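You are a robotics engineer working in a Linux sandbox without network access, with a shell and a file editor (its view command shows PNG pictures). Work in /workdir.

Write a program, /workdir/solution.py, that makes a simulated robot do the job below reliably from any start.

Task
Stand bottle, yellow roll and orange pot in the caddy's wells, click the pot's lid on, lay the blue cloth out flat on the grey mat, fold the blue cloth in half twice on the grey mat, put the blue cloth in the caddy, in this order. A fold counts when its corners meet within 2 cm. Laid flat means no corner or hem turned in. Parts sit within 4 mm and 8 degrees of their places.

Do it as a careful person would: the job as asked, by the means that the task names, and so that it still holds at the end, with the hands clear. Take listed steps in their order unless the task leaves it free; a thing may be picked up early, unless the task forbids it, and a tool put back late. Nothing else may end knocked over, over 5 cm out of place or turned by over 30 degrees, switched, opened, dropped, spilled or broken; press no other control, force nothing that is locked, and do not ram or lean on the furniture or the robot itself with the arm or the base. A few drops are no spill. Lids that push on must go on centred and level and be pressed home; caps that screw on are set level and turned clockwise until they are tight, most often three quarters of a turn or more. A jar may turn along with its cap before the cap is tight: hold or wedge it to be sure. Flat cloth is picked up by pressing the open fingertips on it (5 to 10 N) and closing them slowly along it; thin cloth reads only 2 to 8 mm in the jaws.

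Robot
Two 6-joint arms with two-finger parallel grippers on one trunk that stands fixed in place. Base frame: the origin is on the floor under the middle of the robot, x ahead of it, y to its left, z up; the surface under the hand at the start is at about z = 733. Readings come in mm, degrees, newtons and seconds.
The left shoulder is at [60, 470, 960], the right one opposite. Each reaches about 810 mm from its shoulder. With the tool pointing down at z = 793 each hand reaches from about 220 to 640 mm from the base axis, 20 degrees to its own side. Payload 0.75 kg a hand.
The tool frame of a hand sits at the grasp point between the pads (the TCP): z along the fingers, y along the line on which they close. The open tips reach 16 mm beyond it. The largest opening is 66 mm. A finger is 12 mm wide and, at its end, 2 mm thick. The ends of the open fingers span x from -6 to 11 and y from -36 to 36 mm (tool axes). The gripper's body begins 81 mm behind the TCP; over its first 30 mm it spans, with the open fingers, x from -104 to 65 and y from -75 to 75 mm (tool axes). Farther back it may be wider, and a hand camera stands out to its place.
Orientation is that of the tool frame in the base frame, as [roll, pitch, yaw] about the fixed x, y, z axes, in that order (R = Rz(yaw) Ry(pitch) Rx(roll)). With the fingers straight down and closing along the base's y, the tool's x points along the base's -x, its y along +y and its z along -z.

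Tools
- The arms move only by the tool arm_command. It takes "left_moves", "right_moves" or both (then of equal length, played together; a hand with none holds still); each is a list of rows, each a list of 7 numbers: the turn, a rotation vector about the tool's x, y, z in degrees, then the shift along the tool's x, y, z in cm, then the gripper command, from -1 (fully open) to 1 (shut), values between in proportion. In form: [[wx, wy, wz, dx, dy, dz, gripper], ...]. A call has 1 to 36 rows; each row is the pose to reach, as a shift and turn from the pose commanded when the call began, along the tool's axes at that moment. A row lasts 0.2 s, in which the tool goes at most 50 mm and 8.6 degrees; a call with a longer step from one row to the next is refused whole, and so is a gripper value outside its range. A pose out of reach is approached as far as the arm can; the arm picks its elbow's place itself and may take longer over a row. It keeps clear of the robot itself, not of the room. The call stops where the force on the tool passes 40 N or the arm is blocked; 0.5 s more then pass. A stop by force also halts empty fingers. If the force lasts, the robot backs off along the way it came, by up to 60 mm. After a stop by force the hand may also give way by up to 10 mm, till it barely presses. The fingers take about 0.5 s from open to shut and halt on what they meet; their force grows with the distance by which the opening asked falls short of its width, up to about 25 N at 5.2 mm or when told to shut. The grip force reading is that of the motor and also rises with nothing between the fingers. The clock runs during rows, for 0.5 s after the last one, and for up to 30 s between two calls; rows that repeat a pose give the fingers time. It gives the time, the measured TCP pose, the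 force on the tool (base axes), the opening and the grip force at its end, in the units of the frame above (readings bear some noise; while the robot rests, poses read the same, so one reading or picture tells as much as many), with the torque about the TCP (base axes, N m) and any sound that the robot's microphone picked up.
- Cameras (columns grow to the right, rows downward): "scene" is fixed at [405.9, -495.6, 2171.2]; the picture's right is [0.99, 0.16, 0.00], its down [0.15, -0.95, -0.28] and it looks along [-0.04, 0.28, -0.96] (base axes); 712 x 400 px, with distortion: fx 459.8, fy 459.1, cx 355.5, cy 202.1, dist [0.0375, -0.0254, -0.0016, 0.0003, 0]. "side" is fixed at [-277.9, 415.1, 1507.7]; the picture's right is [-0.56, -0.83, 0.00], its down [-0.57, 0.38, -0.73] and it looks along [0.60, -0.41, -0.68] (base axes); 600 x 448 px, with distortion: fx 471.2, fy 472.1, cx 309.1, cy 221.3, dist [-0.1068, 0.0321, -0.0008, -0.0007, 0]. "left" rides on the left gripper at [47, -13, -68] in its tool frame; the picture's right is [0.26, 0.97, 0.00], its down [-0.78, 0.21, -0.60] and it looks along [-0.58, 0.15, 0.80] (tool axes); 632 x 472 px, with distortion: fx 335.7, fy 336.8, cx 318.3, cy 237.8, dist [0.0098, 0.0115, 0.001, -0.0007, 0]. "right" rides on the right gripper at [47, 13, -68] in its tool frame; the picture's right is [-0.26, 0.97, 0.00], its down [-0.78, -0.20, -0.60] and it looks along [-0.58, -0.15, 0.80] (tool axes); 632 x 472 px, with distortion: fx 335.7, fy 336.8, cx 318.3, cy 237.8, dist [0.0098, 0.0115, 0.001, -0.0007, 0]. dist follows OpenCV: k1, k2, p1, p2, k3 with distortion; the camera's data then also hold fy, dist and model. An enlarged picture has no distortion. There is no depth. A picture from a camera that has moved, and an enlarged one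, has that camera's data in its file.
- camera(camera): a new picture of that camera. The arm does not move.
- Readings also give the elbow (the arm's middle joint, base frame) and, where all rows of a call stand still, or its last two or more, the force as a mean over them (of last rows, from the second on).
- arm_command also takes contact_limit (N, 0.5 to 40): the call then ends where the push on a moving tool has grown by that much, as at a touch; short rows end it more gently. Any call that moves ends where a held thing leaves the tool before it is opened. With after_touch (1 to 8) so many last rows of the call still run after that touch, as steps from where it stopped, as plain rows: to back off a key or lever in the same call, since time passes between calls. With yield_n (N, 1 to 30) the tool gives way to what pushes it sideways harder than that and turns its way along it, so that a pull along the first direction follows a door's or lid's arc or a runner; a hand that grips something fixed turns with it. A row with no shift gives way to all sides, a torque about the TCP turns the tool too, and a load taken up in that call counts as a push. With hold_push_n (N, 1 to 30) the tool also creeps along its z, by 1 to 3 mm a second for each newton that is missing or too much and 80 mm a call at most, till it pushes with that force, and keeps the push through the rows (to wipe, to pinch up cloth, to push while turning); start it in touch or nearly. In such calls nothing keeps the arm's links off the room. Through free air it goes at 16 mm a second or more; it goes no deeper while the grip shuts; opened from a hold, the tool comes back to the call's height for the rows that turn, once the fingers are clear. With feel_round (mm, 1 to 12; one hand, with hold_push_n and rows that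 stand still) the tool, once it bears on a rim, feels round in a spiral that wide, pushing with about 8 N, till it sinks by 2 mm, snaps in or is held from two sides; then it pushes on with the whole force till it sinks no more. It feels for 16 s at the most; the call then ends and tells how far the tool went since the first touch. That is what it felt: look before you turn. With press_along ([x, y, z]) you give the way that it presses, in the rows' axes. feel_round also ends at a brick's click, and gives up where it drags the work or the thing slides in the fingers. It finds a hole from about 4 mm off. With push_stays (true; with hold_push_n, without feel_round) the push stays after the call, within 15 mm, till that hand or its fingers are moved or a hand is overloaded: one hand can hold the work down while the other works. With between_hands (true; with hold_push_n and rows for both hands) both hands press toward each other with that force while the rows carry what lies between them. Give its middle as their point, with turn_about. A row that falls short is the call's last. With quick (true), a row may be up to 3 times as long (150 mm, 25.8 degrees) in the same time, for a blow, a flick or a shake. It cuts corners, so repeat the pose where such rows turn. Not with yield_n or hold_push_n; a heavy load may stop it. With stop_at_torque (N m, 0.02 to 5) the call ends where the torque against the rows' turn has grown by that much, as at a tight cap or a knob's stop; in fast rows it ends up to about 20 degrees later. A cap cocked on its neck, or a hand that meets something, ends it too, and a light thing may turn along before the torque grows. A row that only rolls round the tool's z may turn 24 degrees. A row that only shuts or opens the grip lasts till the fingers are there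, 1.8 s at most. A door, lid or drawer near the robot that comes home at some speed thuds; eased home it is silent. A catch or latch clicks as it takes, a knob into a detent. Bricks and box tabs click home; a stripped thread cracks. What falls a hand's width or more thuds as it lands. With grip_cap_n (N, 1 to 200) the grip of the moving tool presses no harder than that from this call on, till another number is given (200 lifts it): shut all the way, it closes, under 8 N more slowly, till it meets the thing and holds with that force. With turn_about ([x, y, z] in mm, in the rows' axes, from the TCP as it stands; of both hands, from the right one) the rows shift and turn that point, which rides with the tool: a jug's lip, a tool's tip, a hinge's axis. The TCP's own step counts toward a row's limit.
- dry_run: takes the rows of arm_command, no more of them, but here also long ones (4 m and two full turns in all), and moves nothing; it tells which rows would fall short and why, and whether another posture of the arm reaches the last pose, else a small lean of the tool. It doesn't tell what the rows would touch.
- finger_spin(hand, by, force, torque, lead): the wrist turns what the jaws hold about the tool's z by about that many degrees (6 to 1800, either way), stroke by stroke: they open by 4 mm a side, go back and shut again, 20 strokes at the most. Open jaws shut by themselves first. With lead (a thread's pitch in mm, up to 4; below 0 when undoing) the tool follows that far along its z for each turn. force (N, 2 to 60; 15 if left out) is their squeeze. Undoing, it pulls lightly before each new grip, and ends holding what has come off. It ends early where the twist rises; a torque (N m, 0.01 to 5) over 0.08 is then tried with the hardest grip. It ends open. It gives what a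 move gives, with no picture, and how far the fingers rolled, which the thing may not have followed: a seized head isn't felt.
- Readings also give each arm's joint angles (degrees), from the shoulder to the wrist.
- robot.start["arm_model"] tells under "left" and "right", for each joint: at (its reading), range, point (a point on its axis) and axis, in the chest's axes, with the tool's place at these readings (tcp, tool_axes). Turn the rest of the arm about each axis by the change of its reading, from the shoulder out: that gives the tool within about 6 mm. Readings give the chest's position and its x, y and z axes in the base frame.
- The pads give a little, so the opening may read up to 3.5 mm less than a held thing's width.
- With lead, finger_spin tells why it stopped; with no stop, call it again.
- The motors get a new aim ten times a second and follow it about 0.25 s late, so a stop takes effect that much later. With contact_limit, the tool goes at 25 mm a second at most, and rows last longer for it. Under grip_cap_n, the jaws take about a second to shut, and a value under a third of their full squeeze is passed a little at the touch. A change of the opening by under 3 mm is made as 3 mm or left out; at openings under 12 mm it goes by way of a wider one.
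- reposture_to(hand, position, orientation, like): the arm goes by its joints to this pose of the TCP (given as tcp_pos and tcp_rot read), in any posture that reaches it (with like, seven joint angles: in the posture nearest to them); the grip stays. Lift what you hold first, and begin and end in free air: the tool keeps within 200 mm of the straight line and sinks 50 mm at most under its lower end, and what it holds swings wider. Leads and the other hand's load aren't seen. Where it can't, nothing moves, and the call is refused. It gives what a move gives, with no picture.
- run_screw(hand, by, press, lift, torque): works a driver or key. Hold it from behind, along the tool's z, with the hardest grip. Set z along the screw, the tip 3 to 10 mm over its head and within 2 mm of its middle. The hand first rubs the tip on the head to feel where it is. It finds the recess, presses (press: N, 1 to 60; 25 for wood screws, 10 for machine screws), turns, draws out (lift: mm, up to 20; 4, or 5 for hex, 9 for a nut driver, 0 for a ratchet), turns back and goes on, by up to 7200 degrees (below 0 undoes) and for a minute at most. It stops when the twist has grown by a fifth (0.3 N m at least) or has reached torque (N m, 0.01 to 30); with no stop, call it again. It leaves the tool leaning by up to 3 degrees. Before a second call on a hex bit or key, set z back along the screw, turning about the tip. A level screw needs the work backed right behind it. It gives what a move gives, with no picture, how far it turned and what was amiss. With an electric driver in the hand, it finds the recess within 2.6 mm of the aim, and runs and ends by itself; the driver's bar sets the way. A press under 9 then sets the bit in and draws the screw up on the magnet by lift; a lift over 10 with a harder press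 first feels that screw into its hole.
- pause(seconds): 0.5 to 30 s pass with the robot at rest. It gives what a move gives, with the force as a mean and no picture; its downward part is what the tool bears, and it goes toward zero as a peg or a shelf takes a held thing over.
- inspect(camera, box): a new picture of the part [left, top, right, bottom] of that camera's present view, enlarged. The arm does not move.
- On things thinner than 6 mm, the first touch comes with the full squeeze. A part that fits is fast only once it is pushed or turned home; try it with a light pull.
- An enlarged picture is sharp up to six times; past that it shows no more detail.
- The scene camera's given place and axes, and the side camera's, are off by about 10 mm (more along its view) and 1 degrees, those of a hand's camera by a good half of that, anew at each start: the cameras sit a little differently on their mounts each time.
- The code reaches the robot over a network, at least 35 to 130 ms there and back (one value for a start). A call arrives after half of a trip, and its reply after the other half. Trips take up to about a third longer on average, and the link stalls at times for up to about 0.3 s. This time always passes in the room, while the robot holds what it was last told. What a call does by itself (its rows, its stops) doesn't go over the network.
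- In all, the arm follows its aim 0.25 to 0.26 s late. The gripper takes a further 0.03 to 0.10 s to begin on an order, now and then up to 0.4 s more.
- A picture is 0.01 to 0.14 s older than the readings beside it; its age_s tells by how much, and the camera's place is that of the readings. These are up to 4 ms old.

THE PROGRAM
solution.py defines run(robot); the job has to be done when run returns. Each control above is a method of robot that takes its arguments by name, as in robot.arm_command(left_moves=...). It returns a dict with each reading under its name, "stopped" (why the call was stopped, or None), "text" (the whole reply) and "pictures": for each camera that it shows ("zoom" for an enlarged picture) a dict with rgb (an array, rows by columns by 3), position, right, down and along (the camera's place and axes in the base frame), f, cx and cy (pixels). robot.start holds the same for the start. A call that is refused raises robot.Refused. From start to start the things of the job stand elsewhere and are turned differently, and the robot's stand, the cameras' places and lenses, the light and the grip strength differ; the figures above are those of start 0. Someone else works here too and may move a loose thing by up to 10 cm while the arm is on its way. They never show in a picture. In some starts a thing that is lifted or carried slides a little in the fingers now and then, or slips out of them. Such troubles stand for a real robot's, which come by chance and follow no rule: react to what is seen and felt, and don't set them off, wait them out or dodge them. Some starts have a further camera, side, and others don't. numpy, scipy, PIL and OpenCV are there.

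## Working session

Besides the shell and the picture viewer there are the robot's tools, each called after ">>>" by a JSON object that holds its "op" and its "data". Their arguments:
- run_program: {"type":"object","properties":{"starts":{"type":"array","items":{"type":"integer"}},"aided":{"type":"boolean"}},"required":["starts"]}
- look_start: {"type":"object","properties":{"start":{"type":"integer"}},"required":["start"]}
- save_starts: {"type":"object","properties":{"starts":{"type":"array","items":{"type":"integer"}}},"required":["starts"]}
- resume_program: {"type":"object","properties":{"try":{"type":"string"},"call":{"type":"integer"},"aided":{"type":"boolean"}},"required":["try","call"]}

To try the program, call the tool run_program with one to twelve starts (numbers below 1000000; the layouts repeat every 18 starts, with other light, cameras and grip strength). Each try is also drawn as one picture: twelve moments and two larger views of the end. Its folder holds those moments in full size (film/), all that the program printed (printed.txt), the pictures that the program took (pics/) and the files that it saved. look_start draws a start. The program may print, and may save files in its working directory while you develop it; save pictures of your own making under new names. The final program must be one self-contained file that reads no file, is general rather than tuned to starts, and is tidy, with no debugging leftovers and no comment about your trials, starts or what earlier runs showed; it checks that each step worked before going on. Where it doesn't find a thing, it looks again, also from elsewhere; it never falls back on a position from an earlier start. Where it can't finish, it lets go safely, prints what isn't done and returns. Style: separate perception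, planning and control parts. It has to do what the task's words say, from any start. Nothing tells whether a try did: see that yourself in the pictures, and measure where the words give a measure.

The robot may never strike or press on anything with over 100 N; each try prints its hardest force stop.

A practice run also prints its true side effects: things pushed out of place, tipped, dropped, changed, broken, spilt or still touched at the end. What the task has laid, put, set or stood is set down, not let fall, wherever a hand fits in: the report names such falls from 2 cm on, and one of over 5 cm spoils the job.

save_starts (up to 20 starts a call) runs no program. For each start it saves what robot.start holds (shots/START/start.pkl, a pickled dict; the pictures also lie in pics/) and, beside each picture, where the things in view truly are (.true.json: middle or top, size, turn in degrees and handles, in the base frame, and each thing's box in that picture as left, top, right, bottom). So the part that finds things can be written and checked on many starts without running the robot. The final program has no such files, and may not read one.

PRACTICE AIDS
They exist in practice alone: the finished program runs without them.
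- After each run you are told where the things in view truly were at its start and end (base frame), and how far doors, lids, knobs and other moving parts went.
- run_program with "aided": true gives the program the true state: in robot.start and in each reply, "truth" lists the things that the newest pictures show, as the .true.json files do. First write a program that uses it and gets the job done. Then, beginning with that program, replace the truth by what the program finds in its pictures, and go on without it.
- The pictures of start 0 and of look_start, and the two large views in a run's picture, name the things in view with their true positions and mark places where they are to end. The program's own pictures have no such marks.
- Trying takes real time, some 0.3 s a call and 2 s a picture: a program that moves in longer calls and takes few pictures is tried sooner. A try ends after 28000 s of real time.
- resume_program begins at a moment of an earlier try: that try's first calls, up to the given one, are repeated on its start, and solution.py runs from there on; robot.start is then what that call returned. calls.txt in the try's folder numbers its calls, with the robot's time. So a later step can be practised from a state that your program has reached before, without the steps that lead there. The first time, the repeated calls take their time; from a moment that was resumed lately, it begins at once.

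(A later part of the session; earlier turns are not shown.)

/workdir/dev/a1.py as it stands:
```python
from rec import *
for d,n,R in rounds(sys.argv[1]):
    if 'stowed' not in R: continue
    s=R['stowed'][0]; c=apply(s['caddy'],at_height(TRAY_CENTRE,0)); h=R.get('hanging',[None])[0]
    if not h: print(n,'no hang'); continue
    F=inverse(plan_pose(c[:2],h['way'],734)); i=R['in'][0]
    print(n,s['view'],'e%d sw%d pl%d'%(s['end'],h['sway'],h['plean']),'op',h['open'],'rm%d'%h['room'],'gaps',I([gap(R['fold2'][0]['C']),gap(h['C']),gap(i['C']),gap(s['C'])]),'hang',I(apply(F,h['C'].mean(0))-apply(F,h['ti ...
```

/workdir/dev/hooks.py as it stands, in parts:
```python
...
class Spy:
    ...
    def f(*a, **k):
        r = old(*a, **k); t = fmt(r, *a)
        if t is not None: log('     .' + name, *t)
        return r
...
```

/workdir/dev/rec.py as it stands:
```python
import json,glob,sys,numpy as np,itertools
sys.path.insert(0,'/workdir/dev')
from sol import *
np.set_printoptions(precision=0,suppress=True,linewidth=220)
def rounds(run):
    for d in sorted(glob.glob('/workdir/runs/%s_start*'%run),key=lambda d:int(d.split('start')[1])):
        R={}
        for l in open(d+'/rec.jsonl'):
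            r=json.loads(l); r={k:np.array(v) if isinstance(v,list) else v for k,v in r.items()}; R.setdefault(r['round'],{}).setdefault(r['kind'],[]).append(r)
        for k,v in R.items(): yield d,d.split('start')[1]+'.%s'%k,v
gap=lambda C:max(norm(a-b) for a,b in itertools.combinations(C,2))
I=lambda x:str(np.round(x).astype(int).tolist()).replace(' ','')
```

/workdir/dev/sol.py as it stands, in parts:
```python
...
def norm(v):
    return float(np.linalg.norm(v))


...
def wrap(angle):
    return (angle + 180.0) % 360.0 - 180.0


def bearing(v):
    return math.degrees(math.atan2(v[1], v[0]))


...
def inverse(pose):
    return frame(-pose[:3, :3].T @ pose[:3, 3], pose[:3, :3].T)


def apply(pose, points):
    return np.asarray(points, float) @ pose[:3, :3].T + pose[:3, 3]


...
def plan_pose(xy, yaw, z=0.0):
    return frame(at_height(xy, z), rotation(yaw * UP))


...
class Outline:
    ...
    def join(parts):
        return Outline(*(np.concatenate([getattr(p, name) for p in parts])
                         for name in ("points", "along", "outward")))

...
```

```bash
cd /workdir; cat dev/cw.py; cat dev/e76.py; python3 dev/ms.py 106
```

```text
def true_corners(rig, mat):
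    c = rig.robot.thing('blue cloth') if rig.robot.truth else None
    if not c: return None, None
    m = SHOT.setdefault('mat', None) or rig.robot.thing('grey mat') or next((t for t in rig.robot.start['truth'] if t['name'] == 'grey mat'), None)
    SHOT['mat'] = m
    if not m: return np.array(c['own_corners']), c['lies_open']
    return apply(mat.pose @ inverse(plan_pose(m['top'], 0)), c['own_corners']), c['lies_open']
SHOT = {}
def watch_cloth(rig, mat):
    g = globals(); g['print'] = lambda *a: log(rig.robot.n, *a); n = itertools.count(); old = find_cloth
    def fc(view, low, high, *a, **k):
        r = old(view, low, high, *a, **k)
        if high[1] - low[1] > 700 and r: SHOT['wide'] = view; return r
        name = '%03d' % rig.robot.n; save_view(view, 'v_' + name); SHOT['name'] = name
        lo, hi = np.array([215, mat.centre[1]-230]), np.array([mat.centre[0]+225, mat.centre[1]+470]); P = plan_grid(lo, hi, 1.0); im = 0
        for v in (SHOT.get('wide', view), view):
            px = v.project(at_height(P, 735)).astype(np.float32); part = cv2.remap(v.rgb, px[...,0], px[...,1], cv2.INTER_CUBIC)
            im = np.where(v.inside(px)[..., None], part, im)
        im = np.ascontiguousarray(im[::-1, ::-1, ::-1]).clip(0,255).astype(np.uint8); U = lambda q: (int(hi[1]-q[1]), int(hi[0]-q[0])); SHOT['U'] = U
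        C, op = true_corners(rig, mat)
        if C is not None:
            for k_, q in enumerate(C):
                u = U(view.on_plane(view.project(q), 735)); cv2.circle(im, u, 2, (0,0,255), -1); cv2.putText(im, 'ABCD'[k_], (u[0]+4,u[1]-4), 0, .6, (0,0,255), 2)
        if mat.centre[1] > -900 and r is not None and r.outline[:,1].max() < mat.centre[1]+225:
            im = im[:, 245:]; U0 = U; SHOT['U'] = lambda q: (U0(q)[0]-245, U0(q)[1]); im = np.ascontiguousarray(im)
        SHOT['im'] = im; cv2.imwrite('a_' + name + '.png', im)
        t = ''
        if r:
            q = Quad(r); t = 'spread %.2f diam %.0f' % (r.spread, np.linalg.norm(r.outline[::3,None]-r.outline[::3],axis=2).max())
            if r.spread > .75 or SHOT.get('folding'): t += ' len %s skew %.0f blunt %s wav %.1f c %s' % (q.lengths.round(), q.skew, q.blunt, q.waviness, (q.corners.mean(0)-mat.centre).round())
        if C is not None and SHOT.get('folding'): t += ' gaps %s' % np.array([norm(a-b) for a, b in itertools.combinations(C, 2)]).round()
        log('LOOK', name, op, t, *([C.astype(int).tolist()] if SHOT.get('folding') and C is not None else []))
        return r
    g['find_cloth'] = fc
    def mark(pinches):
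        if 'im' not in SHOT: return
        for p in pinches:
            j = p.jaws; a, b = (SHOT['U'](j.middle(j.opening) + s*j.way*j.opening/2) for s in (1, -1)); cv2.line(SHOT['im'], a, b, (0,255,255) if p.arm.side > 0 else (0,255,0), 2)
        cv2.imwrite('a_' + SHOT['name'] + '.png', SHOT['im'])
    def pn(r, h, ps, *a):
        mark(ps); return ['%s y%d l%d -> %.1f' % (p.arm.name[0], wrap(p.yaw), p.lean, p.arm.opening) for p in ps]
    wrap_log(None, 'cloth_share', lambda r, v, *a: (save_view(v, 'p_%03d' % rig.robot.n), '%.2f' % r)[1:])
    wrap_log(ClothHands, 'pinch', pn)
    wrap_log(SpreadPlanner, 'plan_combing', lambda r, *a: (mark([r]), r.arm.name, r.lean)[1:] if r else None)
    wrap_log(SpreadPlanner, 'plan', lambda r, s, *a: (r.kind, len(r.pinches), r.along.round(), 'stalled', s.stalled))
    wrap_log(ClothHands, 'stretch', lambda r, h, bar, *a: ('%.0f' % bar.length,) if a[-1] else None)
    wrap_log(ClothHands, 'carry', lambda r, h, *a: None if r else ('LOST', rig.left.opening, rig.right.opening))
def resume(robot, path):
    rig, more = load_state(robot, path); mat = Mat(*more['mat']); table = Table(rig, mat); table.caddy = Caddy(more['caddy'], PARTS)
    watch_cloth(rig, mat); return rig, mat, table, ClothWork(rig, table)
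def keep_state(rig, table, name): save_state(rig, name, mat=(table.mat.centre, table.mat.yaw), caddy=table.caddy.pose)
def side_shot(rig, name, pts, cam='side'):
    if cam in rig.fixed_views: save_view(rig.close_up(pts, cam), 'a_%03d' % rig.robot.n + name)
def near_shot(rig, p, r=100, name='s', cam='side'):
    side_shot(rig, name, box_points((p[0]-r,p[0]+r),(p[1]-r,p[1]+r),(max(p[2]-r*1.4,733),p[2]+r/4),1000), cam)
def counter(name):
    p = '/workdir/dev/' + name + '.count'; k = int(open(p).read()) if os.path.exists(p) else 0; open(p, 'w').write(str(k+1)); return k

def hshot(rig, arm, tag=''):
    v = rig.hand_view(arm); cv2.imwrite('a_%03d%s.png' % (rig.robot.n, tag), v.rgb[60:330, 110:530, ::-1].astype(np.uint8))
def tc(work, tag):
    work.rig.robot.camera(camera='scene'); C = true_corners(work.rig, work.mat)[0]; log('   ', tag, C.round().astype(int).tolist())
def quiet_look(work):
    f, SHOT['folding'] = SHOT.get('folding'), 0; q = Quad(work.look()); SHOT['folding'] = f; os.remove('a_%s.png' % SHOT['name']); return q
def watch_folds(work, shots=1):
    rig = work.rig; old = Fold.aim_again
    def aim(s, cloth):
        was = s.target.copy(); old(s, cloth); log('     aim', (s.target - was).round().tolist(), '->', s.target.round().tolist())
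        if shots < 2: os.remove('a_%s.png' % SHOT['name'])
        if shots > 1: near_shot(rig, (rig.left.tips + rig.right.tips) / 2, 170, 'm')
    Fold.aim_again = aim
    wrap_log(None, 'find_corner', lambda r, v, *a: save_view(v, 'c_%03d' % rig.robot.n))
    wrap_log(ClothWork, '_follow', lambda r, w, f, bar: (rig.robot.n, r.tolist(), 'lifts', f.lifts, 'tgt', f.target.round().tolist(), 'tips', [a.tips.round().tolist() for a in bar.arms]))
def rebase(rig):
    for a in rig.arms: rig.reposture(a, park_pose(a))
def tray_shot(work,tag='t'):
    rig=work.rig; c=work.table.caddy.point(TRAY_CENTRE); P=box_points((c[0]-130,c[0]+130),(c[1]-130,c[1]+130),(735,770),1000)
    side_shot(rig,tag,P,'scene'); C=true_corners(rig,work.mat)[0]; log('TRAY',np.array([norm(a-b) for a, b in itertools.combinations(C, 2)]).round(),(apply(inverse(work.table.caddy.pose),C)-(0,-35,0)).round().tolist())
def tipshot(rig, arm, tag=''):
    v = rig.fixed_views['scene']; r = rig.robot.inspect(camera=arm.name, box=[218, 95, 418, 245]); im = r['pictures']['zoom']['rgb'][..., ::-1].astype(np.uint8)
    im = cv2.resize((255*(im/255.)**.7).astype(np.uint8), (400, 300), interpolation=cv2.INTER_AREA); cv2.putText(im, tag, (5, 290), 0, .7, (0, 0, 255), 2); cv2.imwrite('t_%03d.png' % rig.robot.n, im)

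def plan_shot(rig,mat,lo,hi,tag,name=None):
    v=rig.close_up(box_points((lo[0],hi[0]),(lo[1],hi[1]),(735,735),1000)); P=plan_grid(lo,hi,.6); px=v.project(at_height(P,738)).astype(np.float32)
    save_view(v,'w_%03d'%rig.robot.n)
    im=np.ascontiguousarray(cv2.remap(v.rgb,px[...,0],px[...,1],cv2.INTER_CUBIC)[::-1,::-1,::-1]).clip(0,255).astype(np.uint8)
    C=true_corners(rig,mat)[0]
    for q in ([] if C is None else C):
        q=v.on_plane(v.project(q),738); cv2.circle(im,(int((hi[1]-q[1])/.6),int((hi[0]-q[0])/.6)),2,(0,0,255),-1)
    cv2.putText(im,tag,(5,im.shape[0]-8),0,.6,(0,0,255),2); cv2.imwrite('t_%03d.png'%rig.robot.n,im); return C
exec(open('/workdir/dev/cw.py').read())
def run(robot):
    rig,mat,table,work=resume(robot,'/workdir/runs/098_start40/folded0.pkl'); rebase(rig); H=work.hands; a=rig.right; ob=table.obstacles()
    v=counter('e76')
    q=quiet_look(work); c=table.caddy.point(TRAY_CENTRE)
    Stowing.WAY_IN=[((-235,190),(-190,125),(-134,70),(-80,50),(40,42),(88,22),(100,9)),((-150,195),(-110,172),(-70,150),(0,85),(48,45),(88,22),(100,9))][v%2]
    s=plan_stowing(a,q,1,table.caddy,ob); turn=wrap(s.pinch.yaw-s.bar.way)
    W=[{a:holding_pose(a,p,s.way+turn,15*heading(s.way)*(k>2),ob)} for k,p in enumerate(s.places)]
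    F=inverse(plan_pose(c[:2],s.way,734)); log('way',s.way,'pinch',s.pinch.yaw,s.pinch.lean,'room',[round(ob.hand_clearance(w[a],4)) for w in W])
    def show(tag):
        p=a.tips; P=box_points((min(p[0],c[0])-130,max(p[0],c[0])+130),(min(p[1],c[1])-130,max(p[1],c[1])+130),(735,p[2]),1000)
        save_view(rig.close_up(P,'side'),'s_%03d'%rig.robot.n)
        C=true_corners(rig,mat)[0]; y,l=yaw_and_lean(a.pose)
        log(tag,'tips',apply(F,p).round(),'yaw %.0f'%wrap(y-s.way),'lean',(F[:2,:2]@l).round(),apply(F,C).round().astype(int).tolist(),'gap %.0f'%max(norm(x-y) for x,y in itertools.combinations(C,2)))
    H.pinch([s.pinch]); H.carry(s.way_over(),speed=120); show('hang')
    for part in (W[:3],W[3:5],W[5:]):
        H.carry(part,speed=70)
        if part[-1] is W[-1]: rig.settle(W[-1],2)
        show('in')
    rig.play({a:[(shifted(a.aim,at_height(-w/2*heading(s.way),up)),w) for w,up in ((8,1),(16,3),(26,5),(26,5),(26,15),(26,45))]},pressing=True); show('let'); SHOT['folding']=1; work.look()
48F 
   411: .27t .36t .38t .53sl .62S+ .84S-x .83S- .96C .95sl .60S+ .99C |582| 1=25 t=24 o0- o0- o2- o0-x o4+ 2=154 
   699: .24t .28t .43tx .43t .45t .37slRRRx .37sl .54S+x .56S+x .56S+x .57t .49slx .48sl .70S+ |928| 1=22 t=22 o0+ 2=20 s=39? 
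   1012: .26f .45t .48t .55t .52sl .64S+ .99S+ .98C .99C .99S+x |1173| 1=19 t=18
49 
   386: .19t .32sl .28S+ .99C .99S- |470| 1=11 t=11 o2+ 2=18 s=28? 
   552: .25fx .25f .39t .38tx .38sl .56sl .41t .36sl .80S- .99C .99S- .99C |735| 1=20? t=21? o3- o1- o1+ 2=20 s=14 
   838: .25f .43t .31slRRRx .31slx .31t .42tx .42tx .42tx .42t .31t .37t .29tx .29t .45slRRRRR .41t .54sl 1096 Stopped: the cloth could not be laid flat. Not in the c
50 
   407: .20tx .20t .39tx .39t .43sl .70S+x .71S+x .71S+ |533| 1=14 t=13 o1+ 2=15 s=15? 
   630: .26t .37t .38t .50sl .69S+ .99S- .99S+ .98C .99S- |775| 1=10? t=11? o1+ 2=25? s=28 
   879: .27fRRRx .27f .44t .41tx .42t .45sl .66S+ .99C .98C |1015| 1=11 t=10
51 
   363: .25t .40sl .80S- .00C .00S- .00C .00S+ .99C .00C .00S- |518| 1=4 t=4 o2+ 2=58? 
   579: .29t .21tx .21t .40sl .82S- .99C |666| 1=5 t=3 o4- o2 o1- o1+ 2=9 s=30 
   775: .26f .43t .39slx .39slx .39sl .44sl .44S+ .45sl .48slx .48sl .48t .40t .33t .44t .45sl .63S+ 1036 Stopped: the cloth could not be laid flat. Not in the c
52RRRRR 
   420: .20t .38sl .98C .98S- .00C |493| 1=21 t=22 o2+ 2=17RRRRR s=28? 
   578: .13f .37t .38t .49sl .39sl .38t .41sl .58S+!! .99C .99C .99C .98C .98S+ .00C .99S+x |810| 1=21 t=20 o1- o0- o3- o0-x o3+ 2=17RRRRR s=33? 
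   942: .14f!! .51tx .51t .38tx .38tx .37t .33tx .33tx .34t .54t .43sl .53S+ .00S- |1138| 1=20 t=20
53 
   646: .21t .35tx .36slx .35t .43sl .66S+ .90S- |757| 1=13 t=13 o3+ 2=23 s=80? 
   845: .21f .36t .42slRRR .45slx .47slx .47sl .55S+ .00C |973| 1=10 t=10 o3- o1- o1- o3-x o0+ 2=17 s=38? 
   1103: .28f .42t .39t .33t .64S+ .86S- .99C .99S- |1233|FFF 1=197?
54 
   426: .24tRRRx .23t .37t .35slx .35sl .78S- |534| 1=9 t=6 o3+ 2=15 s=16 
   640: .24f .36tx .36t .48t .43sl .43S+ .44sl .40tx .41tx .41t .42sl .70S+ .99C .99S- |867| 1=11 t=11 o3+ 2=32? s=47 
   974: .27f .33t .33t .55sl .63S+ .86S- .98C .98C .99S+ .00C .00S+x .01S+! |1166| 1=14 t=13
55 
   551: .24t .52t .36slx .35sl .63S+x .63S+ .94S-x .94C .96S- .98C .98S+ .97C .97S- |753| 1=8 t=8 o2- o2- o1+ 2=15 s=43? 
   854: .19fx .19f .39t .43sl .40sl .39t .36t .48sl .56S+ .53sl .46sl .81S- .00C |1071| 1=8 t=8? o3+ 2=41?
56 
   370: .18t .49sl .41sl .41t .38tx .37tx .38sl .47S+ .34sl .37S+ .40sl .39sl .61S+ |600| 1=11 t=10 o1+ 2=18 s=20 
   687: .24f .21t .29t .34sl .28slx .29sl .36S+ .95C .94S+x .95S+ .98C .98S+ |888| 1=23 t=22 o1- o3- o4+ 2=23? s=32
57 
   393: .23tx .23tx .23t .48sl .51S+ .00C |480|x 1=8 t=8 o4- o1- o1- o0-x 
   577: .48t .36t .39t .44sl .64S+ .00C .00C .99S-x .95S- |711| 1=7 t=6 o3+ 2=9 s=19 
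   812: .24fRRRRRRRRRR .22fRRRRRRRRR .22fRRRRRRRRRRRR .24fRRRRRRRRRxR .24fRRRRRRRRR .10fRRRRRRRRR .20fRRRRRRRRRR .21fRRRRRRRRRRxR .11fRRRRRRRRRR .20fRRRRRRRRRxR .19fRRRRRRRRR .14fRRRRRRRRRxR .15fRRRRRRRRRRxR .15fRRRRRRRRRxR .15fRRRRRRRRRxR .15fRRRRRRRRRR 1105 Stopped: the cloth could not be laid flat. Not in the cR
58 
   412: .27t .28sl .48S+x .50sl .38t .49sl .48sl .62S+ .00S- |566| 1=10 t=9 o2- o0+ 2=18? s=39? 
   668: .27f .36t .42slx .42sl .52S+ .84S- .99S- |784| 1=26 
   806: .50t!! .20t .44t .49slx .53slx .52t .34sl .53S+ .98C .98S- |969| 1=25 t=25
59 
   434: .22tx .23tx .23t .38tx .37tx .36t .30tx .30t .38slx .39slx .40sl .65S+ .98C .98S- |652| 1=11 t=12 o3- o3+ 2=26 s=38? 
   748: .14f .34tx .34t .44t .46t .52sl .77S- .99C .99S- .99C .98S+ .98C .99C .98S- |942| 1=7 t=7 o4+ 2=13 s=64? 
   1023: .28f .51t .47slx .49sl .69S+ .97C .97S+ .98C .99S+x .97C .98S+ .97C .98S+x .96C .97S+ |1244| 1=20 t=20
```

```bash
cd /workdir/dev; python3 a1.py 106; python3 - <<'E'
from rec import *
for d,n,R in rounds('106'):
    if 'hanging' not in R: continue
    h=R['hanging'][0]; F=inverse(plan_pose(h['tips'][:2],h['way'],h['tips'][2]))
    q=R['fold2'][0]; e=R['stowed'][0]['end']; K=q['quad'][3*e]; O=q['quad'][(3*e+2)%4]; G=inverse(plan_pose(K,bearing(K-O),735))
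    print(n,'e',e,'flat',I(apply(G,q['C'])[:,:2]),'hang',I(apply(F,h['C'])))
E
```

```text
48.1 1012 e0 sw0 pl0 op 3.6 rm8 gaps [20,36,39,39] hang [27,1,-174] hl [1,1] tips [97,0,14] end [[-66,10,1],[-61,-22,8],[-63,-1,10],[-52,16,3]]
49.0 552 e0 sw35 pl0 op 5.0 rm7 gaps [18,28,30,28] hang [11,-23,-177] hl [0,-1] tips [96,-1,10] end [[-77,19,1],[-73,2,1],[-69,30,4],[-76,30,2]]
49.1 838 e0 sw35 pl0 op 3.6 rm7 gaps [20,29,16,14] hang [19,-4,-171] hl [0,-1] tips [95,0,12] end [[-64,32,7],[-69,35,2],[-65,33,3],[-77,34,1]]
50.0 no hang
50.1 879 e0 sw35 pl0 op 3.5 rm7 gaps [26,30,28,28] hang [17,2,-175] hl [-9,9] tips [94,0,4] end [[-74,17,6],[-77,45,5],[-85,30,6],[-85,26,4]]
51.1 775 e1 sw35 pl24 op 4.2 rm8 gaps [9,17,31,30] hang [13,41,-176] hl [-10,1] tips [95,-1,14] end [[-81,19,13],[-77,2,11],[-80,17,7],[-70,31,9]]
52.0 578 e0 sw35 pl0 op 4.1 rm5 gaps [16,23,28,28] hang [20,-46,-170] hl [2,0] tips [74,10,36] end [[48,-77,1],[62,-61,2],[38,-75,3],[35,-62,3]]
52.1 942 e0 sw35 pl0 op 4.1 rm5 gaps [17,19,35,34] hang [9,-44,-173] hl [2,0] tips [76,8,37] end [[22,-77,3],[29,-65,1],[53,-80,10],[20,-80,6]]
53.0 845 e1 sw35 pl12 op 3.0 rm8 gaps [23,37,81,80] hang [15,57,-170] hl [1,1] tips [98,-1,9] end [[-75,56,7],[-77,23,3],[-73,0,17],[-54,77,12]]
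53.1 1103 e0 sw35 pl0 op 3.3 rm7 gaps [17,33,38,38] hang [9,-35,-173] hl [0,0] tips [96,3,8] end [[-85,-18,5],[-87,11,5],[-68,16,3],[-70,1,3]]
54.0 640 e1 sw35 pl12 op 3.7 rm8 gaps [15,24,16,16] hang [2,52,-174] hl [2,1] tips [97,-2,15] end [[-75,22,10],[-65,24,1],[-74,12,4],[-76,17,10]]
54.1 974 e1 sw0 pl32 op 3.0 rm7 gaps [32,47,46,47] hang [6,55,-175] hl [2,0] tips [96,1,14] end [[-54,20,2],[-82,-3,1],[-79,6,15],[-48,30,3]]
55.0 854 e1 sw35 pl20 op 3.0 rm8 gaps [15,44,42,43] hang [17,35,-175] hl [-15,-4] tips [97,-2,15] end [[-68,33,1],[-72,45,8],[-80,37,17],[-59,74,8]]
56.0 687 e1 sw0 pl4 op 3.2 rm8 gaps [18,28,19,20] hang [-35,12,-168] hl [-19,5] tips [95,-2,9] end [[-72,-5,1],[-80,-14,1],[-80,-8,3],[-81,5,5]]
56.1 1024 e0 sw35 pl0 op 4.1 rm8 gaps [23,24,32,32] hang [13,-12,-176] hl [-22,8] tips [96,-2,9] end [[-66,14,2],[-85,22,1],[-80,12,9],[-64,-2,1]]
57.1 812 e0 sw0 pl0 op 3.1 rm7 gaps [9,17,18,19] hang [14,11,-170] hl [0,-1] tips [95,0,9] end [[-66,38,10],[-67,42,10],[-66,46,5],[-72,28,10]]
58.0 668 e0 sw0 pl0 op 3.0 rm8 gaps [18,37,40,39] hang [12,-21,-175] hl [-1,0] tips [98,0,13] end [[-66,-4,6],[-71,0,13],[-67,-37,4],[-66,-38,3]]
59.0 748 e1 sw0 pl20 op 2.9 rm8 gaps [26,33,39,38] hang [-12,58,-167] hl [0,1] tips [95,-1,7] end [[-42,108,48],[-34,110,48],[-38,120,53],[-33,87,34]]
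59.1 1023 e1 sw35 pl12 op 3.5 rm8 gaps [13,56,63,64] hang [8,15,-183] hl [0,1] tips [95,2,7] end [[-67,-1,17],[-71,-62,6],[-77,-52,7],[-59,0,11]]
48.1 e 0 flat [[-204,-8],[-205,-12],[-193,-11],[-204,5]] hang [[30,9,-178],[28,-17,-178],[24,-5,-166],[27,19,-174]]
49.0 e 0 flat [[-206,-2],[-205,-12],[-201,-13],[-208,4]] hang [[16,-24,-181],[21,-36,-176],[4,-15,-170],[5,-17,-180]]
49.1 e 0 flat [[-191,6],[-203,3],[-205,9],[-208,-1]] hang [[1,-6,-163],[25,-5,-172],[28,2,-173],[23,-7,-175]]
50.1 e 0 flat [[-186,-10],[-202,10],[-207,-7],[-208,-4]] hang [[9,-12,-161],[13,14,-172],[22,6,-181],[25,-1,-184]]
51.1 e 1 flat [[-196,1],[-201,-2],[-204,-2],[-204,-1]] hang [[4,42,-173],[15,32,-176],[19,40,-181],[13,49,-174]]
52.0 e 0 flat [[-203,-4],[-200,-12],[-201,-1],[-193,3]] hang [[20,-47,-178],[17,-60,-169],[19,-38,-173],[25,-40,-161]]
52.1 e 0 flat [[-201,-2],[-201,-1],[-198,1],[-206,2]] hang [[11,-48,-177],[12,-52,-169],[2,-35,-170],[10,-40,-176]]
53.0 e 1 flat [[-197,4],[-197,-7],[-189,14],[-199,10]] hang [[26,59,-174],[23,43,-172],[-4,48,-159],[16,76,-173]]
53.1 e 0 flat [[-193,-11],[-192,-7],[-198,5],[-202,2]] hang [[-5,-48,-171],[3,-27,-178],[16,-23,-170],[20,-43,-171]]
54.0 e 1 flat [[-201,8],[-210,0],[-209,-3],[-209,-1]] hang [[-11,51,-169],[9,60,-172],[11,50,-178],[-2,47,-174]]
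54.1 e 1 flat [[-189,10],[-201,-1],[-188,25],[-191,11]] hang [[6,61,-166],[3,42,-189],[-14,52,-183],[28,64,-163]]
55.0 e 1 flat [[-202,11],[-211,-1],[-201,5],[-203,10]] hang [[33,38,-176],[17,32,-178],[-10,27,-173],[27,42,-175]]
56.0 e 1 flat [[-208,8],[-204,-2],[-206,-4],[-195,10]] hang [[-21,14,-170],[-31,9,-173],[-46,3,-166],[-44,20,-161]]
56.1 e 0 flat [[-195,-15],[-195,5],[-188,-9],[-195,-18]] hang [[19,-9,-172],[14,-3,-187],[3,-13,-175],[16,-22,-172]]
57.1 e 0 flat [[-202,-2],[-206,2],[-206,-2],[-207,-6]] hang [[6,12,-166],[9,12,-168],[21,15,-171],[19,6,-176]]
58.0 e 0 flat [[-198,-4],[-205,5],[-197,-8],[-198,-7]] hang [[7,-12,-169],[1,-5,-175],[18,-34,-176],[23,-35,-179]]
59.0 e 1 flat [[-210,-2],[-199,12],[-205,12],[-188,-5]] hang [[-5,56,-173],[-14,59,-168],[-23,71,-168],[-5,45,-159]]
59.1 e 1 flat [[-196,2],[-207,-5],[-208,6],[-207,7]] hang [[7,31,-167],[-5,-12,-190],[11,3,-197],[20,37,-179]]
```

```bash
cd /workdir/dev; python3 - <<'E'
from rec import *
import collections
T=collections.defaultdict(list)
for d,n,R in rounds('106'):
    for t in R.get('trial',[]):
        mv=np.linalg.norm(t['C2']-t['C0'],axis=1)
        T[t['o']].append((t['share'],t['lifted'],t['place'],t['lean'],n,t['shot'],mv.max()))
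for o in sorted(T):
    print(o,len(T[o]),'ok',sum(s<.3 and l>.6 for s,l,*_ in T[o]))
    print('   ',' '.join('%s:p%d l%d s%.2f o%.1f m%.0f |'%(n,p,le,s,l,m) for s,l,p,le,n,sh,m in T[o]))
T=collections.defaultdict(list)
for d,n,R in rounds('106'):
    for t in R.get('check',[]):
        z=np.sort(t['C'][:,2]); T[t['o']].append('%s s%.2f o%.1f l%d z%s'%(n,t['share'],t['open'],t['lean'],I(z[2:]-735)))
for o in sorted(T): print(o,' | '.join(T[o]))
E
```

```text
0 10 ok 8
    48.2:p0 l0 s0.25 o40.3 m14 | 48.2:p102 l0 s0.09 o39.9 m15 | 50.2:p70 l0 s0.19 o39.7 m9 | 50.2:p168 l0 s0.01 o39.6 m12 | 52.2:p0 l0 s1.00 o39.8 m10 | 52.2:p102 l8 s0.12 o39.6 m11 | 54.2:p277 l32 s0.92 o40.0 m18 | 58.2:p200 l16 s0.20 o39.6 m9 | 59.2:p135 l4 s0.06 o39.6 m9 | 59.2:p232 l20 s0.11 o40.4 m6 |
1 7 ok 4
    48.2:p70 l0 s1.00 o39.6 m8 | 48.2:p168 l0 s1.00 o40.3 m8 | 50.2:p135 l4 s0.12 o40.4 m13 | 50.2:p232 l16 s0.06 o40.2 m8 | 52.2:p70 l0 s0.00 o40.1 m9 | 54.2:p0 l0 s0.06 o40.3 m8 | 59.2:p200 l24 s0.94 o40.1 m36 |
2 8 ok 3
    48.2:p135 l0 s1.00 o39.6 m4 | 48.2:p232 l4 s0.90 o40.3 m18 | 50.2:p200 l20 s0.88 o40.3 m18 | 52.2:p135 l16 s0.24 o40.3 m4 | 54.2:p0 l0 s0.89 o39.6 m8 | 54.2:p102 l0 s0.09 o40.3 m13 | 58.2:p0 l0 s0.08 o39.6 m5 | 59.2:p277 l40 s0.94 o40.5 m15 |
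3 6 ok 4
    48.2:p200 l28 s1.00 o39.9 m45 | 54.2:p70 l0 s0.02 o39.6 m8 | 54.2:p168 l12 s0.61 o40.0 m7 | 58.2:p0 l0 s0.02 o39.6 m13 | 58.2:p102 l0 s0.00 o39.6 m9 | 59.2:p0 l0 s0.13 o39.6 m10 |
4 7 ok 2
    50.2:p0 l0 s1.00 o39.5 m15 | 54.2:p135 l12 s1.00 o40.3 m16 | 54.2:p232 l32 s0.81 o39.6 m6 | 58.2:p70 l0 s0.00 o40.3 m7 | 58.2:p168 l20 s0.88 o40.0 m19 | 59.2:p0 l0 s1.00 o40.4 m9 | 59.2:p102 l0 s0.00 o39.6 m4 |
5 9 ok 3
    48.2:p0 l28 s0.93 o39.9 m19 | 50.2:p0 l0 s1.00 o39.8 m9 | 50.2:p102 l0 s1.00 o40.1 m47 | 52.2:p0 l0 s0.99 o40.1 m12 | 54.2:p200 l0 s0.48 o40.0 m29 | 58.2:p135 l0 s0.00 o40.3 m25 | 58.2:p232 l16 s0.12 o39.6 m5 | 59.2:p70 l0 s0.37 o40.1 m17 | 59.2:p168 l0 s0.00 o40.1 m12 |
0 48.0 s0.98 o2.0 l0 z[2,45] | 48.0 s0.93 o1.7 l0 z[2,33] | 48.0 s0.94 o1.3 l0 z[2,31] | 48.1 s0.00 o2.3 l-8 z[23,37] | 52.1 s0.97 o1.7 l-8 z[12,41] | 52.1 s0.89 o1.4 l-8 z[12,42] | 53.1 s0.00 o1.9 l-4 z[8,22] | 57.0 s0.99 o1.6 l-8 z[2,32] | 58.0 s0.16 o2.6 l-4 z[23,27]
1 49.1 s1.00 o1.1 l-8 z[6,38] | 49.1 s0.00 o1.8 l-8 z[22,38] | 50.0 s0.00 o2.3 l-8 z[25,39] | 50.1 s0.00 o2.2 l-8 z[25,39] | 51.1 s1.00 o1.8 l-8 z[8,22] | 51.1 s0.01 o1.9 l-8 z[25,28] | 52.1 s0.98 o1.9 l-8 z[12,40] | 53.1 s1.00 o1.5 l-8 z[7,34] | 53.1 s1.00 o1.9 l-8 z[7,34] | 55.0 s0.00 o2.4 l-8 z[32,33] | 56.0 s0.02 o1.9 l-8 z[32,36] | 56.1 s1.00 o7.6 l-4 z[2,35] | 57.0 s0.99 o1.9 l-8 z[2,24] | 57.0 s0.99 o1.6 l-8 z[2,31]
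2 48.0 s0.84 o1.3 l0 z[2,32] | 49.0 s0.00 o2.2 l-4 z[32,35] | 51.0 s0.00 o2.4 l-8 z[22,23] | 52.0 s0.00 o2.6 l-4 z[34,44] | 55.0 s1.00 o1.9 l-8 z[1,21] | 55.0 s1.00 o1.6 l-8 z[12,35] | 58.0 s1.00 o1.9 l-4 z[6,37]
3 49.1 s1.00 o1.8 l-8 z[10,30] | 52.1 s0.90 o1.4 l-8 z[12,40] | 52.1 s0.00 o1.9 l-8 z[24,33] | 53.0 s0.00 o2.2 l-4 z[22,36] | 53.1 s1.00 o1.5 l-8 z[7,36] | 53.1 s0.92 o1.5 l-8 z[8,36] | 54.0 s0.00 o2.2 l-8 z[34,40] | 54.1 s0.00 o2.6 l-8 z[28,38] | 55.1 s0.00 o2.2 l-8 z[20,34] | 56.1 s1.00 o1.9 l-4 z[5,36] | 57.1 s0.00 o2.2 l-8 z[30,35] | 59.0 s1.00 o1.6 l-4 z[9,35] | 59.0 s0.00 o1.6 l-4 z[29,38]
4 48.0 s0.00 o1.7 l-8 z[20,27] | 51.1 s1.00 o1.8 l-8 z[8,22] | 56.1 s0.00 o2.4 l-4 z[32,37] | 57.0 s1.00 o1.6 l-8 z[1,38] | 59.1 s0.00 o2.9 l-8 z[31,37]
```

```bash
cd /workdir/dev; cat e75.py; python3 - <<'E'
from rec import *
rows=[]
for d,n,R in rounds('106'):
    if 'turned' not in R or 'flat' not in R: continue
    C=R['turned'][0]['C']; e=R['flat'][0]['end']; C0=R['flat'][0]['C']
    near=np.argsort(C[:,0])[:2]; top=[k for k in near if C0[k,0]<C0[:,0].mean()][0]; bot=[k for k in near if k!=top][0]
    off=(C[top]-C[bot])*[1,2*e-1,1]
    res=''.join('+' if t['share']<.3 else '-' for t in R.get('check',[]))+' '+''.join('+' if t['share']<.3 else '-' for t in R.get('trial',[]))
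    rows.append((off[0],n,e,I(off),res))
for r in sorted(rows): print(r[1:])
E
```

```text
exec(open('/workdir/dev/cw.py').read())
def run(robot):
    rig,mat,table,work=resume(robot,'/workdir/runs/098_start40/folded0.pkl'); rebase(rig); H=work.hands; a=rig.right; ob=table.obstacles()
    v=counter('e75'); depth=[28,20,28,28][v%4]
    q=quiet_look(work); c=table.caddy.point(TRAY_CENTRE); way=table.caddy_way=bearing(table.caddy.point((0,0))-c)+90
    A,B=q.side(3); inward=left_of(unit(B-A)); j=WadJaws(q.cloth.entry((A+B)/2,inward),inward,depth)
    p=plan_pinches(a,[(0,j)],-90,ob)[0][1]
    Stowing.WAY_IN=((-205,155),(-170,112),(-125,66),(-85,46),(0,36),(80-depth-12,20),(80-depth,8)); Stowing.HANGING=150
    s=Stowing(p,table.caddy,way,ob)
    F=inverse(plan_pose(c[:2],s.way,734)); log('way',s.way,'pinch',s.pinch.yaw,s.pinch.lean)
    def show(tag):
        p=a.tips; P=box_points((min(p[0],c[0])-130,max(p[0],c[0])+130),(min(p[1],c[1])-130,max(p[1],c[1])+130),(735,p[2]),1000)
        save_view(rig.close_up(P,'side'),'s_%03d'%rig.robot.n)
        C=true_corners(rig,mat)[0]; y,l=yaw_and_lean(a.pose)
        log(tag,'tips',apply(F,p).round(),'yaw %.0f'%wrap(y-s.way),'lean',(F[:2,:2]@l).round(),apply(F,C).round().astype(int).tolist(),'gap %.0f'%max(norm(x-y) for x,y in itertools.combinations(C,2)))
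    H.pinch([s.pinch]); H.carry(s.way_over(),speed=120); show('hang')
    W=s.way_in(); log('room',s.bar.room)
    for part in (W[:3],W[3:5],W[5:]):
        H.carry(part,speed=70,pressing=True); show('in')
    H.release([a],heading(s.way),4.0); show('let'); SHOT['folding']=1; work.look()
('59.0', 1, '[-5,1,3]', '-+ ')
('50.1', 0, '[0,2,8]', '+ ')
('55.0', 1, '[0,6,4]', '--+ ')
('54.2', 0, '[1,9,10]', ' -+---++--')
('56.0', 1, '[1,0,5]', '+ ')
('51.1', 1, '[2,1,2]', '--+ ')
('55.1', 0, '[2,5,2]', '+ ')
('51.0', 1, '[3,0,3]', '+ ')
('54.0', 1, '[5,2,2]', '+ ')
('54.1', 1, '[5,9,5]', '+ ')
('57.1', 0, '[5,-1,-3]', '+ ')
('50.0', 1, '[6,4,4]', '+ ')
('50.2', 0, '[7,-3,7]', ' -++---++')
('53.1', 0, '[7,7,2]', '----+ ')
('57.0', 1, '[7,-2,4]', '---- ')
('59.1', 1, '[7,2,0]', '+ ')
('58.0', 0, '[8,-2,3]', '-+ ')
('53.0', 1, '[8,7,8]', '+ ')
('49.0', 0, '[9,5,4]', '+ ')
('52.2', 1, '[9,12,13]', ' -++-+')
('52.1', 0, '[10,15,8]', '----+ ')
('48.2', 0, '[12,7,12]', ' +----+--')
('59.2', 0, '[12,12,10]', ' --+--++++')
('56.1', 0, '[14,15,9]', '--+ ')
('48.1', 0, '[14,13,10]', '+ ')
('48.0', 1, '[15,14,12]', '----+ ')
('58.2', 1, '[18,12,12]', ' ++++++-+')
('52.0', 0, '[19,10,5]', '+ ')
('49.1', 0, '[19,-1,9]', '--+ ')
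```

```bash
cd /workdir/dev; python3 - <<'E'
from rec import *
for d,n,R in rounds('106'):
    if 'fold1' not in R: continue
    C0=R['flat'][0]['C']; e=R['flat'][0]['end']; q=R['flat'][0]['quad']
    near=sorted(np.argsort(C0[:,0])[:2],key=lambda k:-C0[k,1]); far=sorted(np.argsort(C0[:,0])[2:],key=lambda k:-C0[k,1])
    h=R['held'][0]; f=R['fold1'][0]
    sk=wrap(bearing(C0[far[0],:2]+C0[far[1],:2]-C0[near[0],:2]-C0[near[1],:2])-bearing(C0[far[0],:2]+C0[near[0],:2]-C0[far[1],:2]-C0[near[1],:2])+90)
    D=lambda C:I([(C[near[k]]-C[far[k]])*[1,1-2*k,1] for k in (0,1)])
    Q=f['quad']
    print(n,'e%d sk%+.1f'%(e,sk),'z0',I(C0[near+far,2]-734),'held',D(h['C']),'tips',I([(h['tips'][k]-h['C'][far[k]])*[1,1-2*k,1] for k in (0,1)]),'after',D(f['C']),'farz',I(f['C'][far,2]-734),'crease',I([f['C'][far[0],0]-Q[3,0],f['C'][far[1],0]-Q[0,0]]),'lifts',I(h['lifts']))
E
```

```text
48.0 e1 sk-0.6 z0 [0,0,0,0] held [[-13,2,6],[-20,-20,4]] tips [[-15,-11,7],[-22,-24,4]] after [[-3,-2,4],[-15,-15,13]] farz [0,0] crease [142,146] lifts [0,0]
48.1 e0 sk+2.6 z0 [0,3,0,8] held [[-16,-13,4],[-15,-6,4]] tips [[-18,-20,6],[-17,-15,-1]] after [[-14,-13,10],[-3,2,-1]] farz [0,7] crease [142,144] lifts [0,0]
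48.2 e0 sk+1.5 z0 [7,0,0,0] held [[-16,-14,17],[-23,6,2]] tips [[-18,-21,7],[-24,-9,3]] after [[-8,-12,12],[-13,0,6]] farz [0,3] crease [146,145] lifts [0,0]
49.0 e0 sk+1.2 z0 [1,8,8,0] held [[-15,-14,6],[-20,5,20]] tips [[-17,-16,-3],[-22,-9,10]] after [[-6,-8,3],[-7,8,2]] farz [6,0] crease [144,147] lifts [0,0]
49.1 e0 sk+0.8 z0 [0,3,10,14] held [[-17,-21,10],[-11,11,0]] tips [[-19,-24,11],[-13,-10,-7]] after [[-7,-17,9],[-5,9,-1]] farz [4,4] crease [127,147] lifts [0,0]
50.0 e1 sk-0.8 z0 [0,2,0,0] held [[-24,-7,3],[-15,-13,19]] tips [[-18,-17,7],[-17,-20,8]] after [[-14,-1,1],[-3,-7,6]] farz [1,1] crease [148,141] lifts [0,0]
50.1 e0 sk-0.8 z0 [6,7,0,2] held [[-11,-7,16],[-14,-5,17]] tips [[-12,-20,4],[-15,-18,6]] after [[-2,0,8],[-1,-6,8]] farz [1,1] crease [146,127] lifts [0,0]
50.2 e0 sk+0.6 z0 [8,0,3,6] held [[-8,-15,19],[-4,-13,-1]] tips [[-10,-23,10],[-20,-12,3]] after [[4,-8,7],[-5,-2,-1]] farz [4,6] crease [141,144] lifts [0,0]
51.0 e1 sk-1.7 z0 [3,10,10,5] held [[-9,-4,-1],[-12,-6,19]] tips [[-11,-13,-2],[-15,-22,2]] after [[-2,3,1],[0,-3,3]] farz [8,2] crease [144,146] lifts [0,0]
51.1 e1 sk-1.6 z0 [5,8,9,0] held [[-11,1,5],[-16,-5,12]] tips [[-14,-12,-6],[-15,-20,8]] after [[-1,1,2],[1,-4,2]] farz [8,0] crease [139,143] lifts [0,0]
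52.0 e0 sk+1.9 z0 [0,0,6,1] held [[-14,-14,2],[-14,10,11]] tips [[-16,-20,1],[-16,-12,4]] after [[-12,-16,6],[-3,8,2]] farz [6,2] crease [145,145] lifts [0,0]
52.1 e0 sk+3.1 z0 [5,0,2,14] held [[-18,-10,7],[-7,0,3]] tips [[-20,-12,7],[-8,-15,2]] after [[-17,-10,8],[2,-1,3]] farz [0,10] crease [144,139] lifts [0,0]
52.2 e1 sk-1.3 z0 [13,2,10,0] held [[-11,0,13],[-21,-6,8]] tips [[-13,-10,4],[-22,-16,7]] after [[-2,-2,1],[-14,-7,13]] farz [1,0] crease [141,145] lifts [0,0]
53.0 e1 sk-1.9 z0 [2,7,1,0] held [[-19,0,8],[-17,-13,19]] tips [[-22,-19,0],[-19,-22,6]] after [[-6,0,4],[-5,-10,7]] farz [3,0] crease [147,144] lifts [0,0]
53.1 e0 sk+0.5 z0 [8,3,0,5] held [[-20,-12,14],[-19,-11,4]] tips [[-22,-18,4],[-21,-17,3]] after [[-7,-7,2],[-5,-1,4]] farz [0,5] crease [146,146] lifts [0,0]
53.2 e1 sk+0.3 z0 [0,6,0,2] held [[-168,-10,1],[-117,-16,12]] tips [[-165,-17,5],[-119,-24,1]] after [[-197,11,4],[-104,-21,3]] farz [0,1] crease [178,212] lifts [0,0]
54.0 e1 sk-0.4 z0 [3,7,9,0] held [[-17,-7,10],[-12,-4,12]] tips [[-20,-20,-2],[-14,-19,7]] after [[-4,-3,1],[-1,-6,6]] farz [3,0] crease [147,145] lifts [0,0]
54.1 e1 sk-1.2 z0 [8,0,1,7] held [[-18,-1,11],[-18,-3,5]] tips [[-20,-18,6],[-18,-23,-4]] after [[-2,-3,1],[-9,-5,3]] farz [1,7] crease [146,145] lifts [0,0]
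54.2 e0 sk+1.5 z0 [0,0,0,12] held [[-20,-1,10],[-17,6,-8]] tips [[-22,-11,8],[-20,-10,-6]] after [[-9,0,10],[-13,1,-5]] farz [0,7] crease [147,145] lifts [0,0]
55.0 e1 sk-0.7 z0 [12,4,5,3] held [[-16,4,11],[-20,0,19]] tips [[-17,-7,2],[-21,-14,6]] after [[-6,6,0],[-5,0,5]] farz [0,2] crease [147,145] lifts [0,0]
55.1 e0 sk+1.6 z0 [13,7,0,3] held [[-17,-2,21],[-17,-12,-3]] tips [[-20,-16,6],[-19,-19,-1]] after [[-4,0,2],[-7,-3,1]] farz [0,6] crease [145,140] lifts [0,0]
56.0 e1 sk+0.3 z0 [5,9,0,0] held [[-17,-2,22],[-14,-2,18]] tips [[-22,-16,9],[-16,-14,6]] after [[-10,2,5],[0,-1,6]] farz [0,0] crease [142,146] lifts [0,0]
56.1 e0 sk+1.2 z0 [0,0,3,0] held [[-16,-15,-4],[-13,3,5]] tips [[-18,-21,-2],[-14,-11,6]] after [[-17,-13,9],[-4,2,2]] farz [4,1] crease [141,146] lifts [0,0]
57.0 e1 sk-1.1 z0 [3,3,1,1] held [[-16,1,16],[-13,-13,23]] tips [[-18,-16,6],[-15,-22,9]] after [[-5,5,2],[2,-7,4]] farz [0,0] crease [143,143] lifts [0,0]
57.1 e0 sk-0.6 z0 [6,4,16,12] held [[-15,-15,7],[-14,5,5]] tips [[-18,-20,-2],[-16,-7,-7]] after [[1,-6,-3],[-4,2,0]] farz [12,4] crease [143,146] lifts [2,2]
58.0 e0 sk+0.4 z0 [9,0,4,4] held [[-15,-23,24],[-13,7,-1]] tips [[-18,-24,5],[-16,-11,0]] after [[3,-9,4],[-8,3,-2]] farz [1,7] crease [140,146] lifts [0,0]
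58.1 e1 sk+0.7 z0 [4,1,0,0] held [[-18,-11,5],[-15,-12,4]] tips [[-20,-16,7],[-16,-19,5]] after [[-14,-14,17],[-4,-3,10]] farz [0,0] crease [140,146] lifts [0,0]
58.2 e1 sk-1.8 z0 [1,0,0,3] held [[-13,-8,6],[-22,-15,3]] tips [[-15,-14,9],[-23,-24,4]] after [[-4,2,7],[-15,-16,12]] farz [0,0] crease [142,142] lifts [0,0]
59.0 e1 sk+1.0 z0 [8,5,13,7] held [[-16,-9,14],[-11,5,11]] tips [[-18,-13,5],[-13,-11,0]] after [[-6,-5,8],[-1,5,3]] farz [3,4] crease [144,145] lifts [0,0]
59.1 e1 sk-2.1 z0 [2,9,8,5] held [[-10,2,8],[-22,-18,22]] tips [[-11,-13,-2],[-26,-24,2]] after [[0,2,2],[-2,-7,0]] farz [7,4] crease [143,143] lifts [0,0]
59.2 e0 sk+1.0 z0 [0,3,0,6] held [[-14,-11,7],[-17,6,7]] tips [[-16,-14,7],[-20,-10,0]] after [[-12,-12,10],[-7,4,3]] farz [0,0] crease [142,144] lifts [0,0]
```

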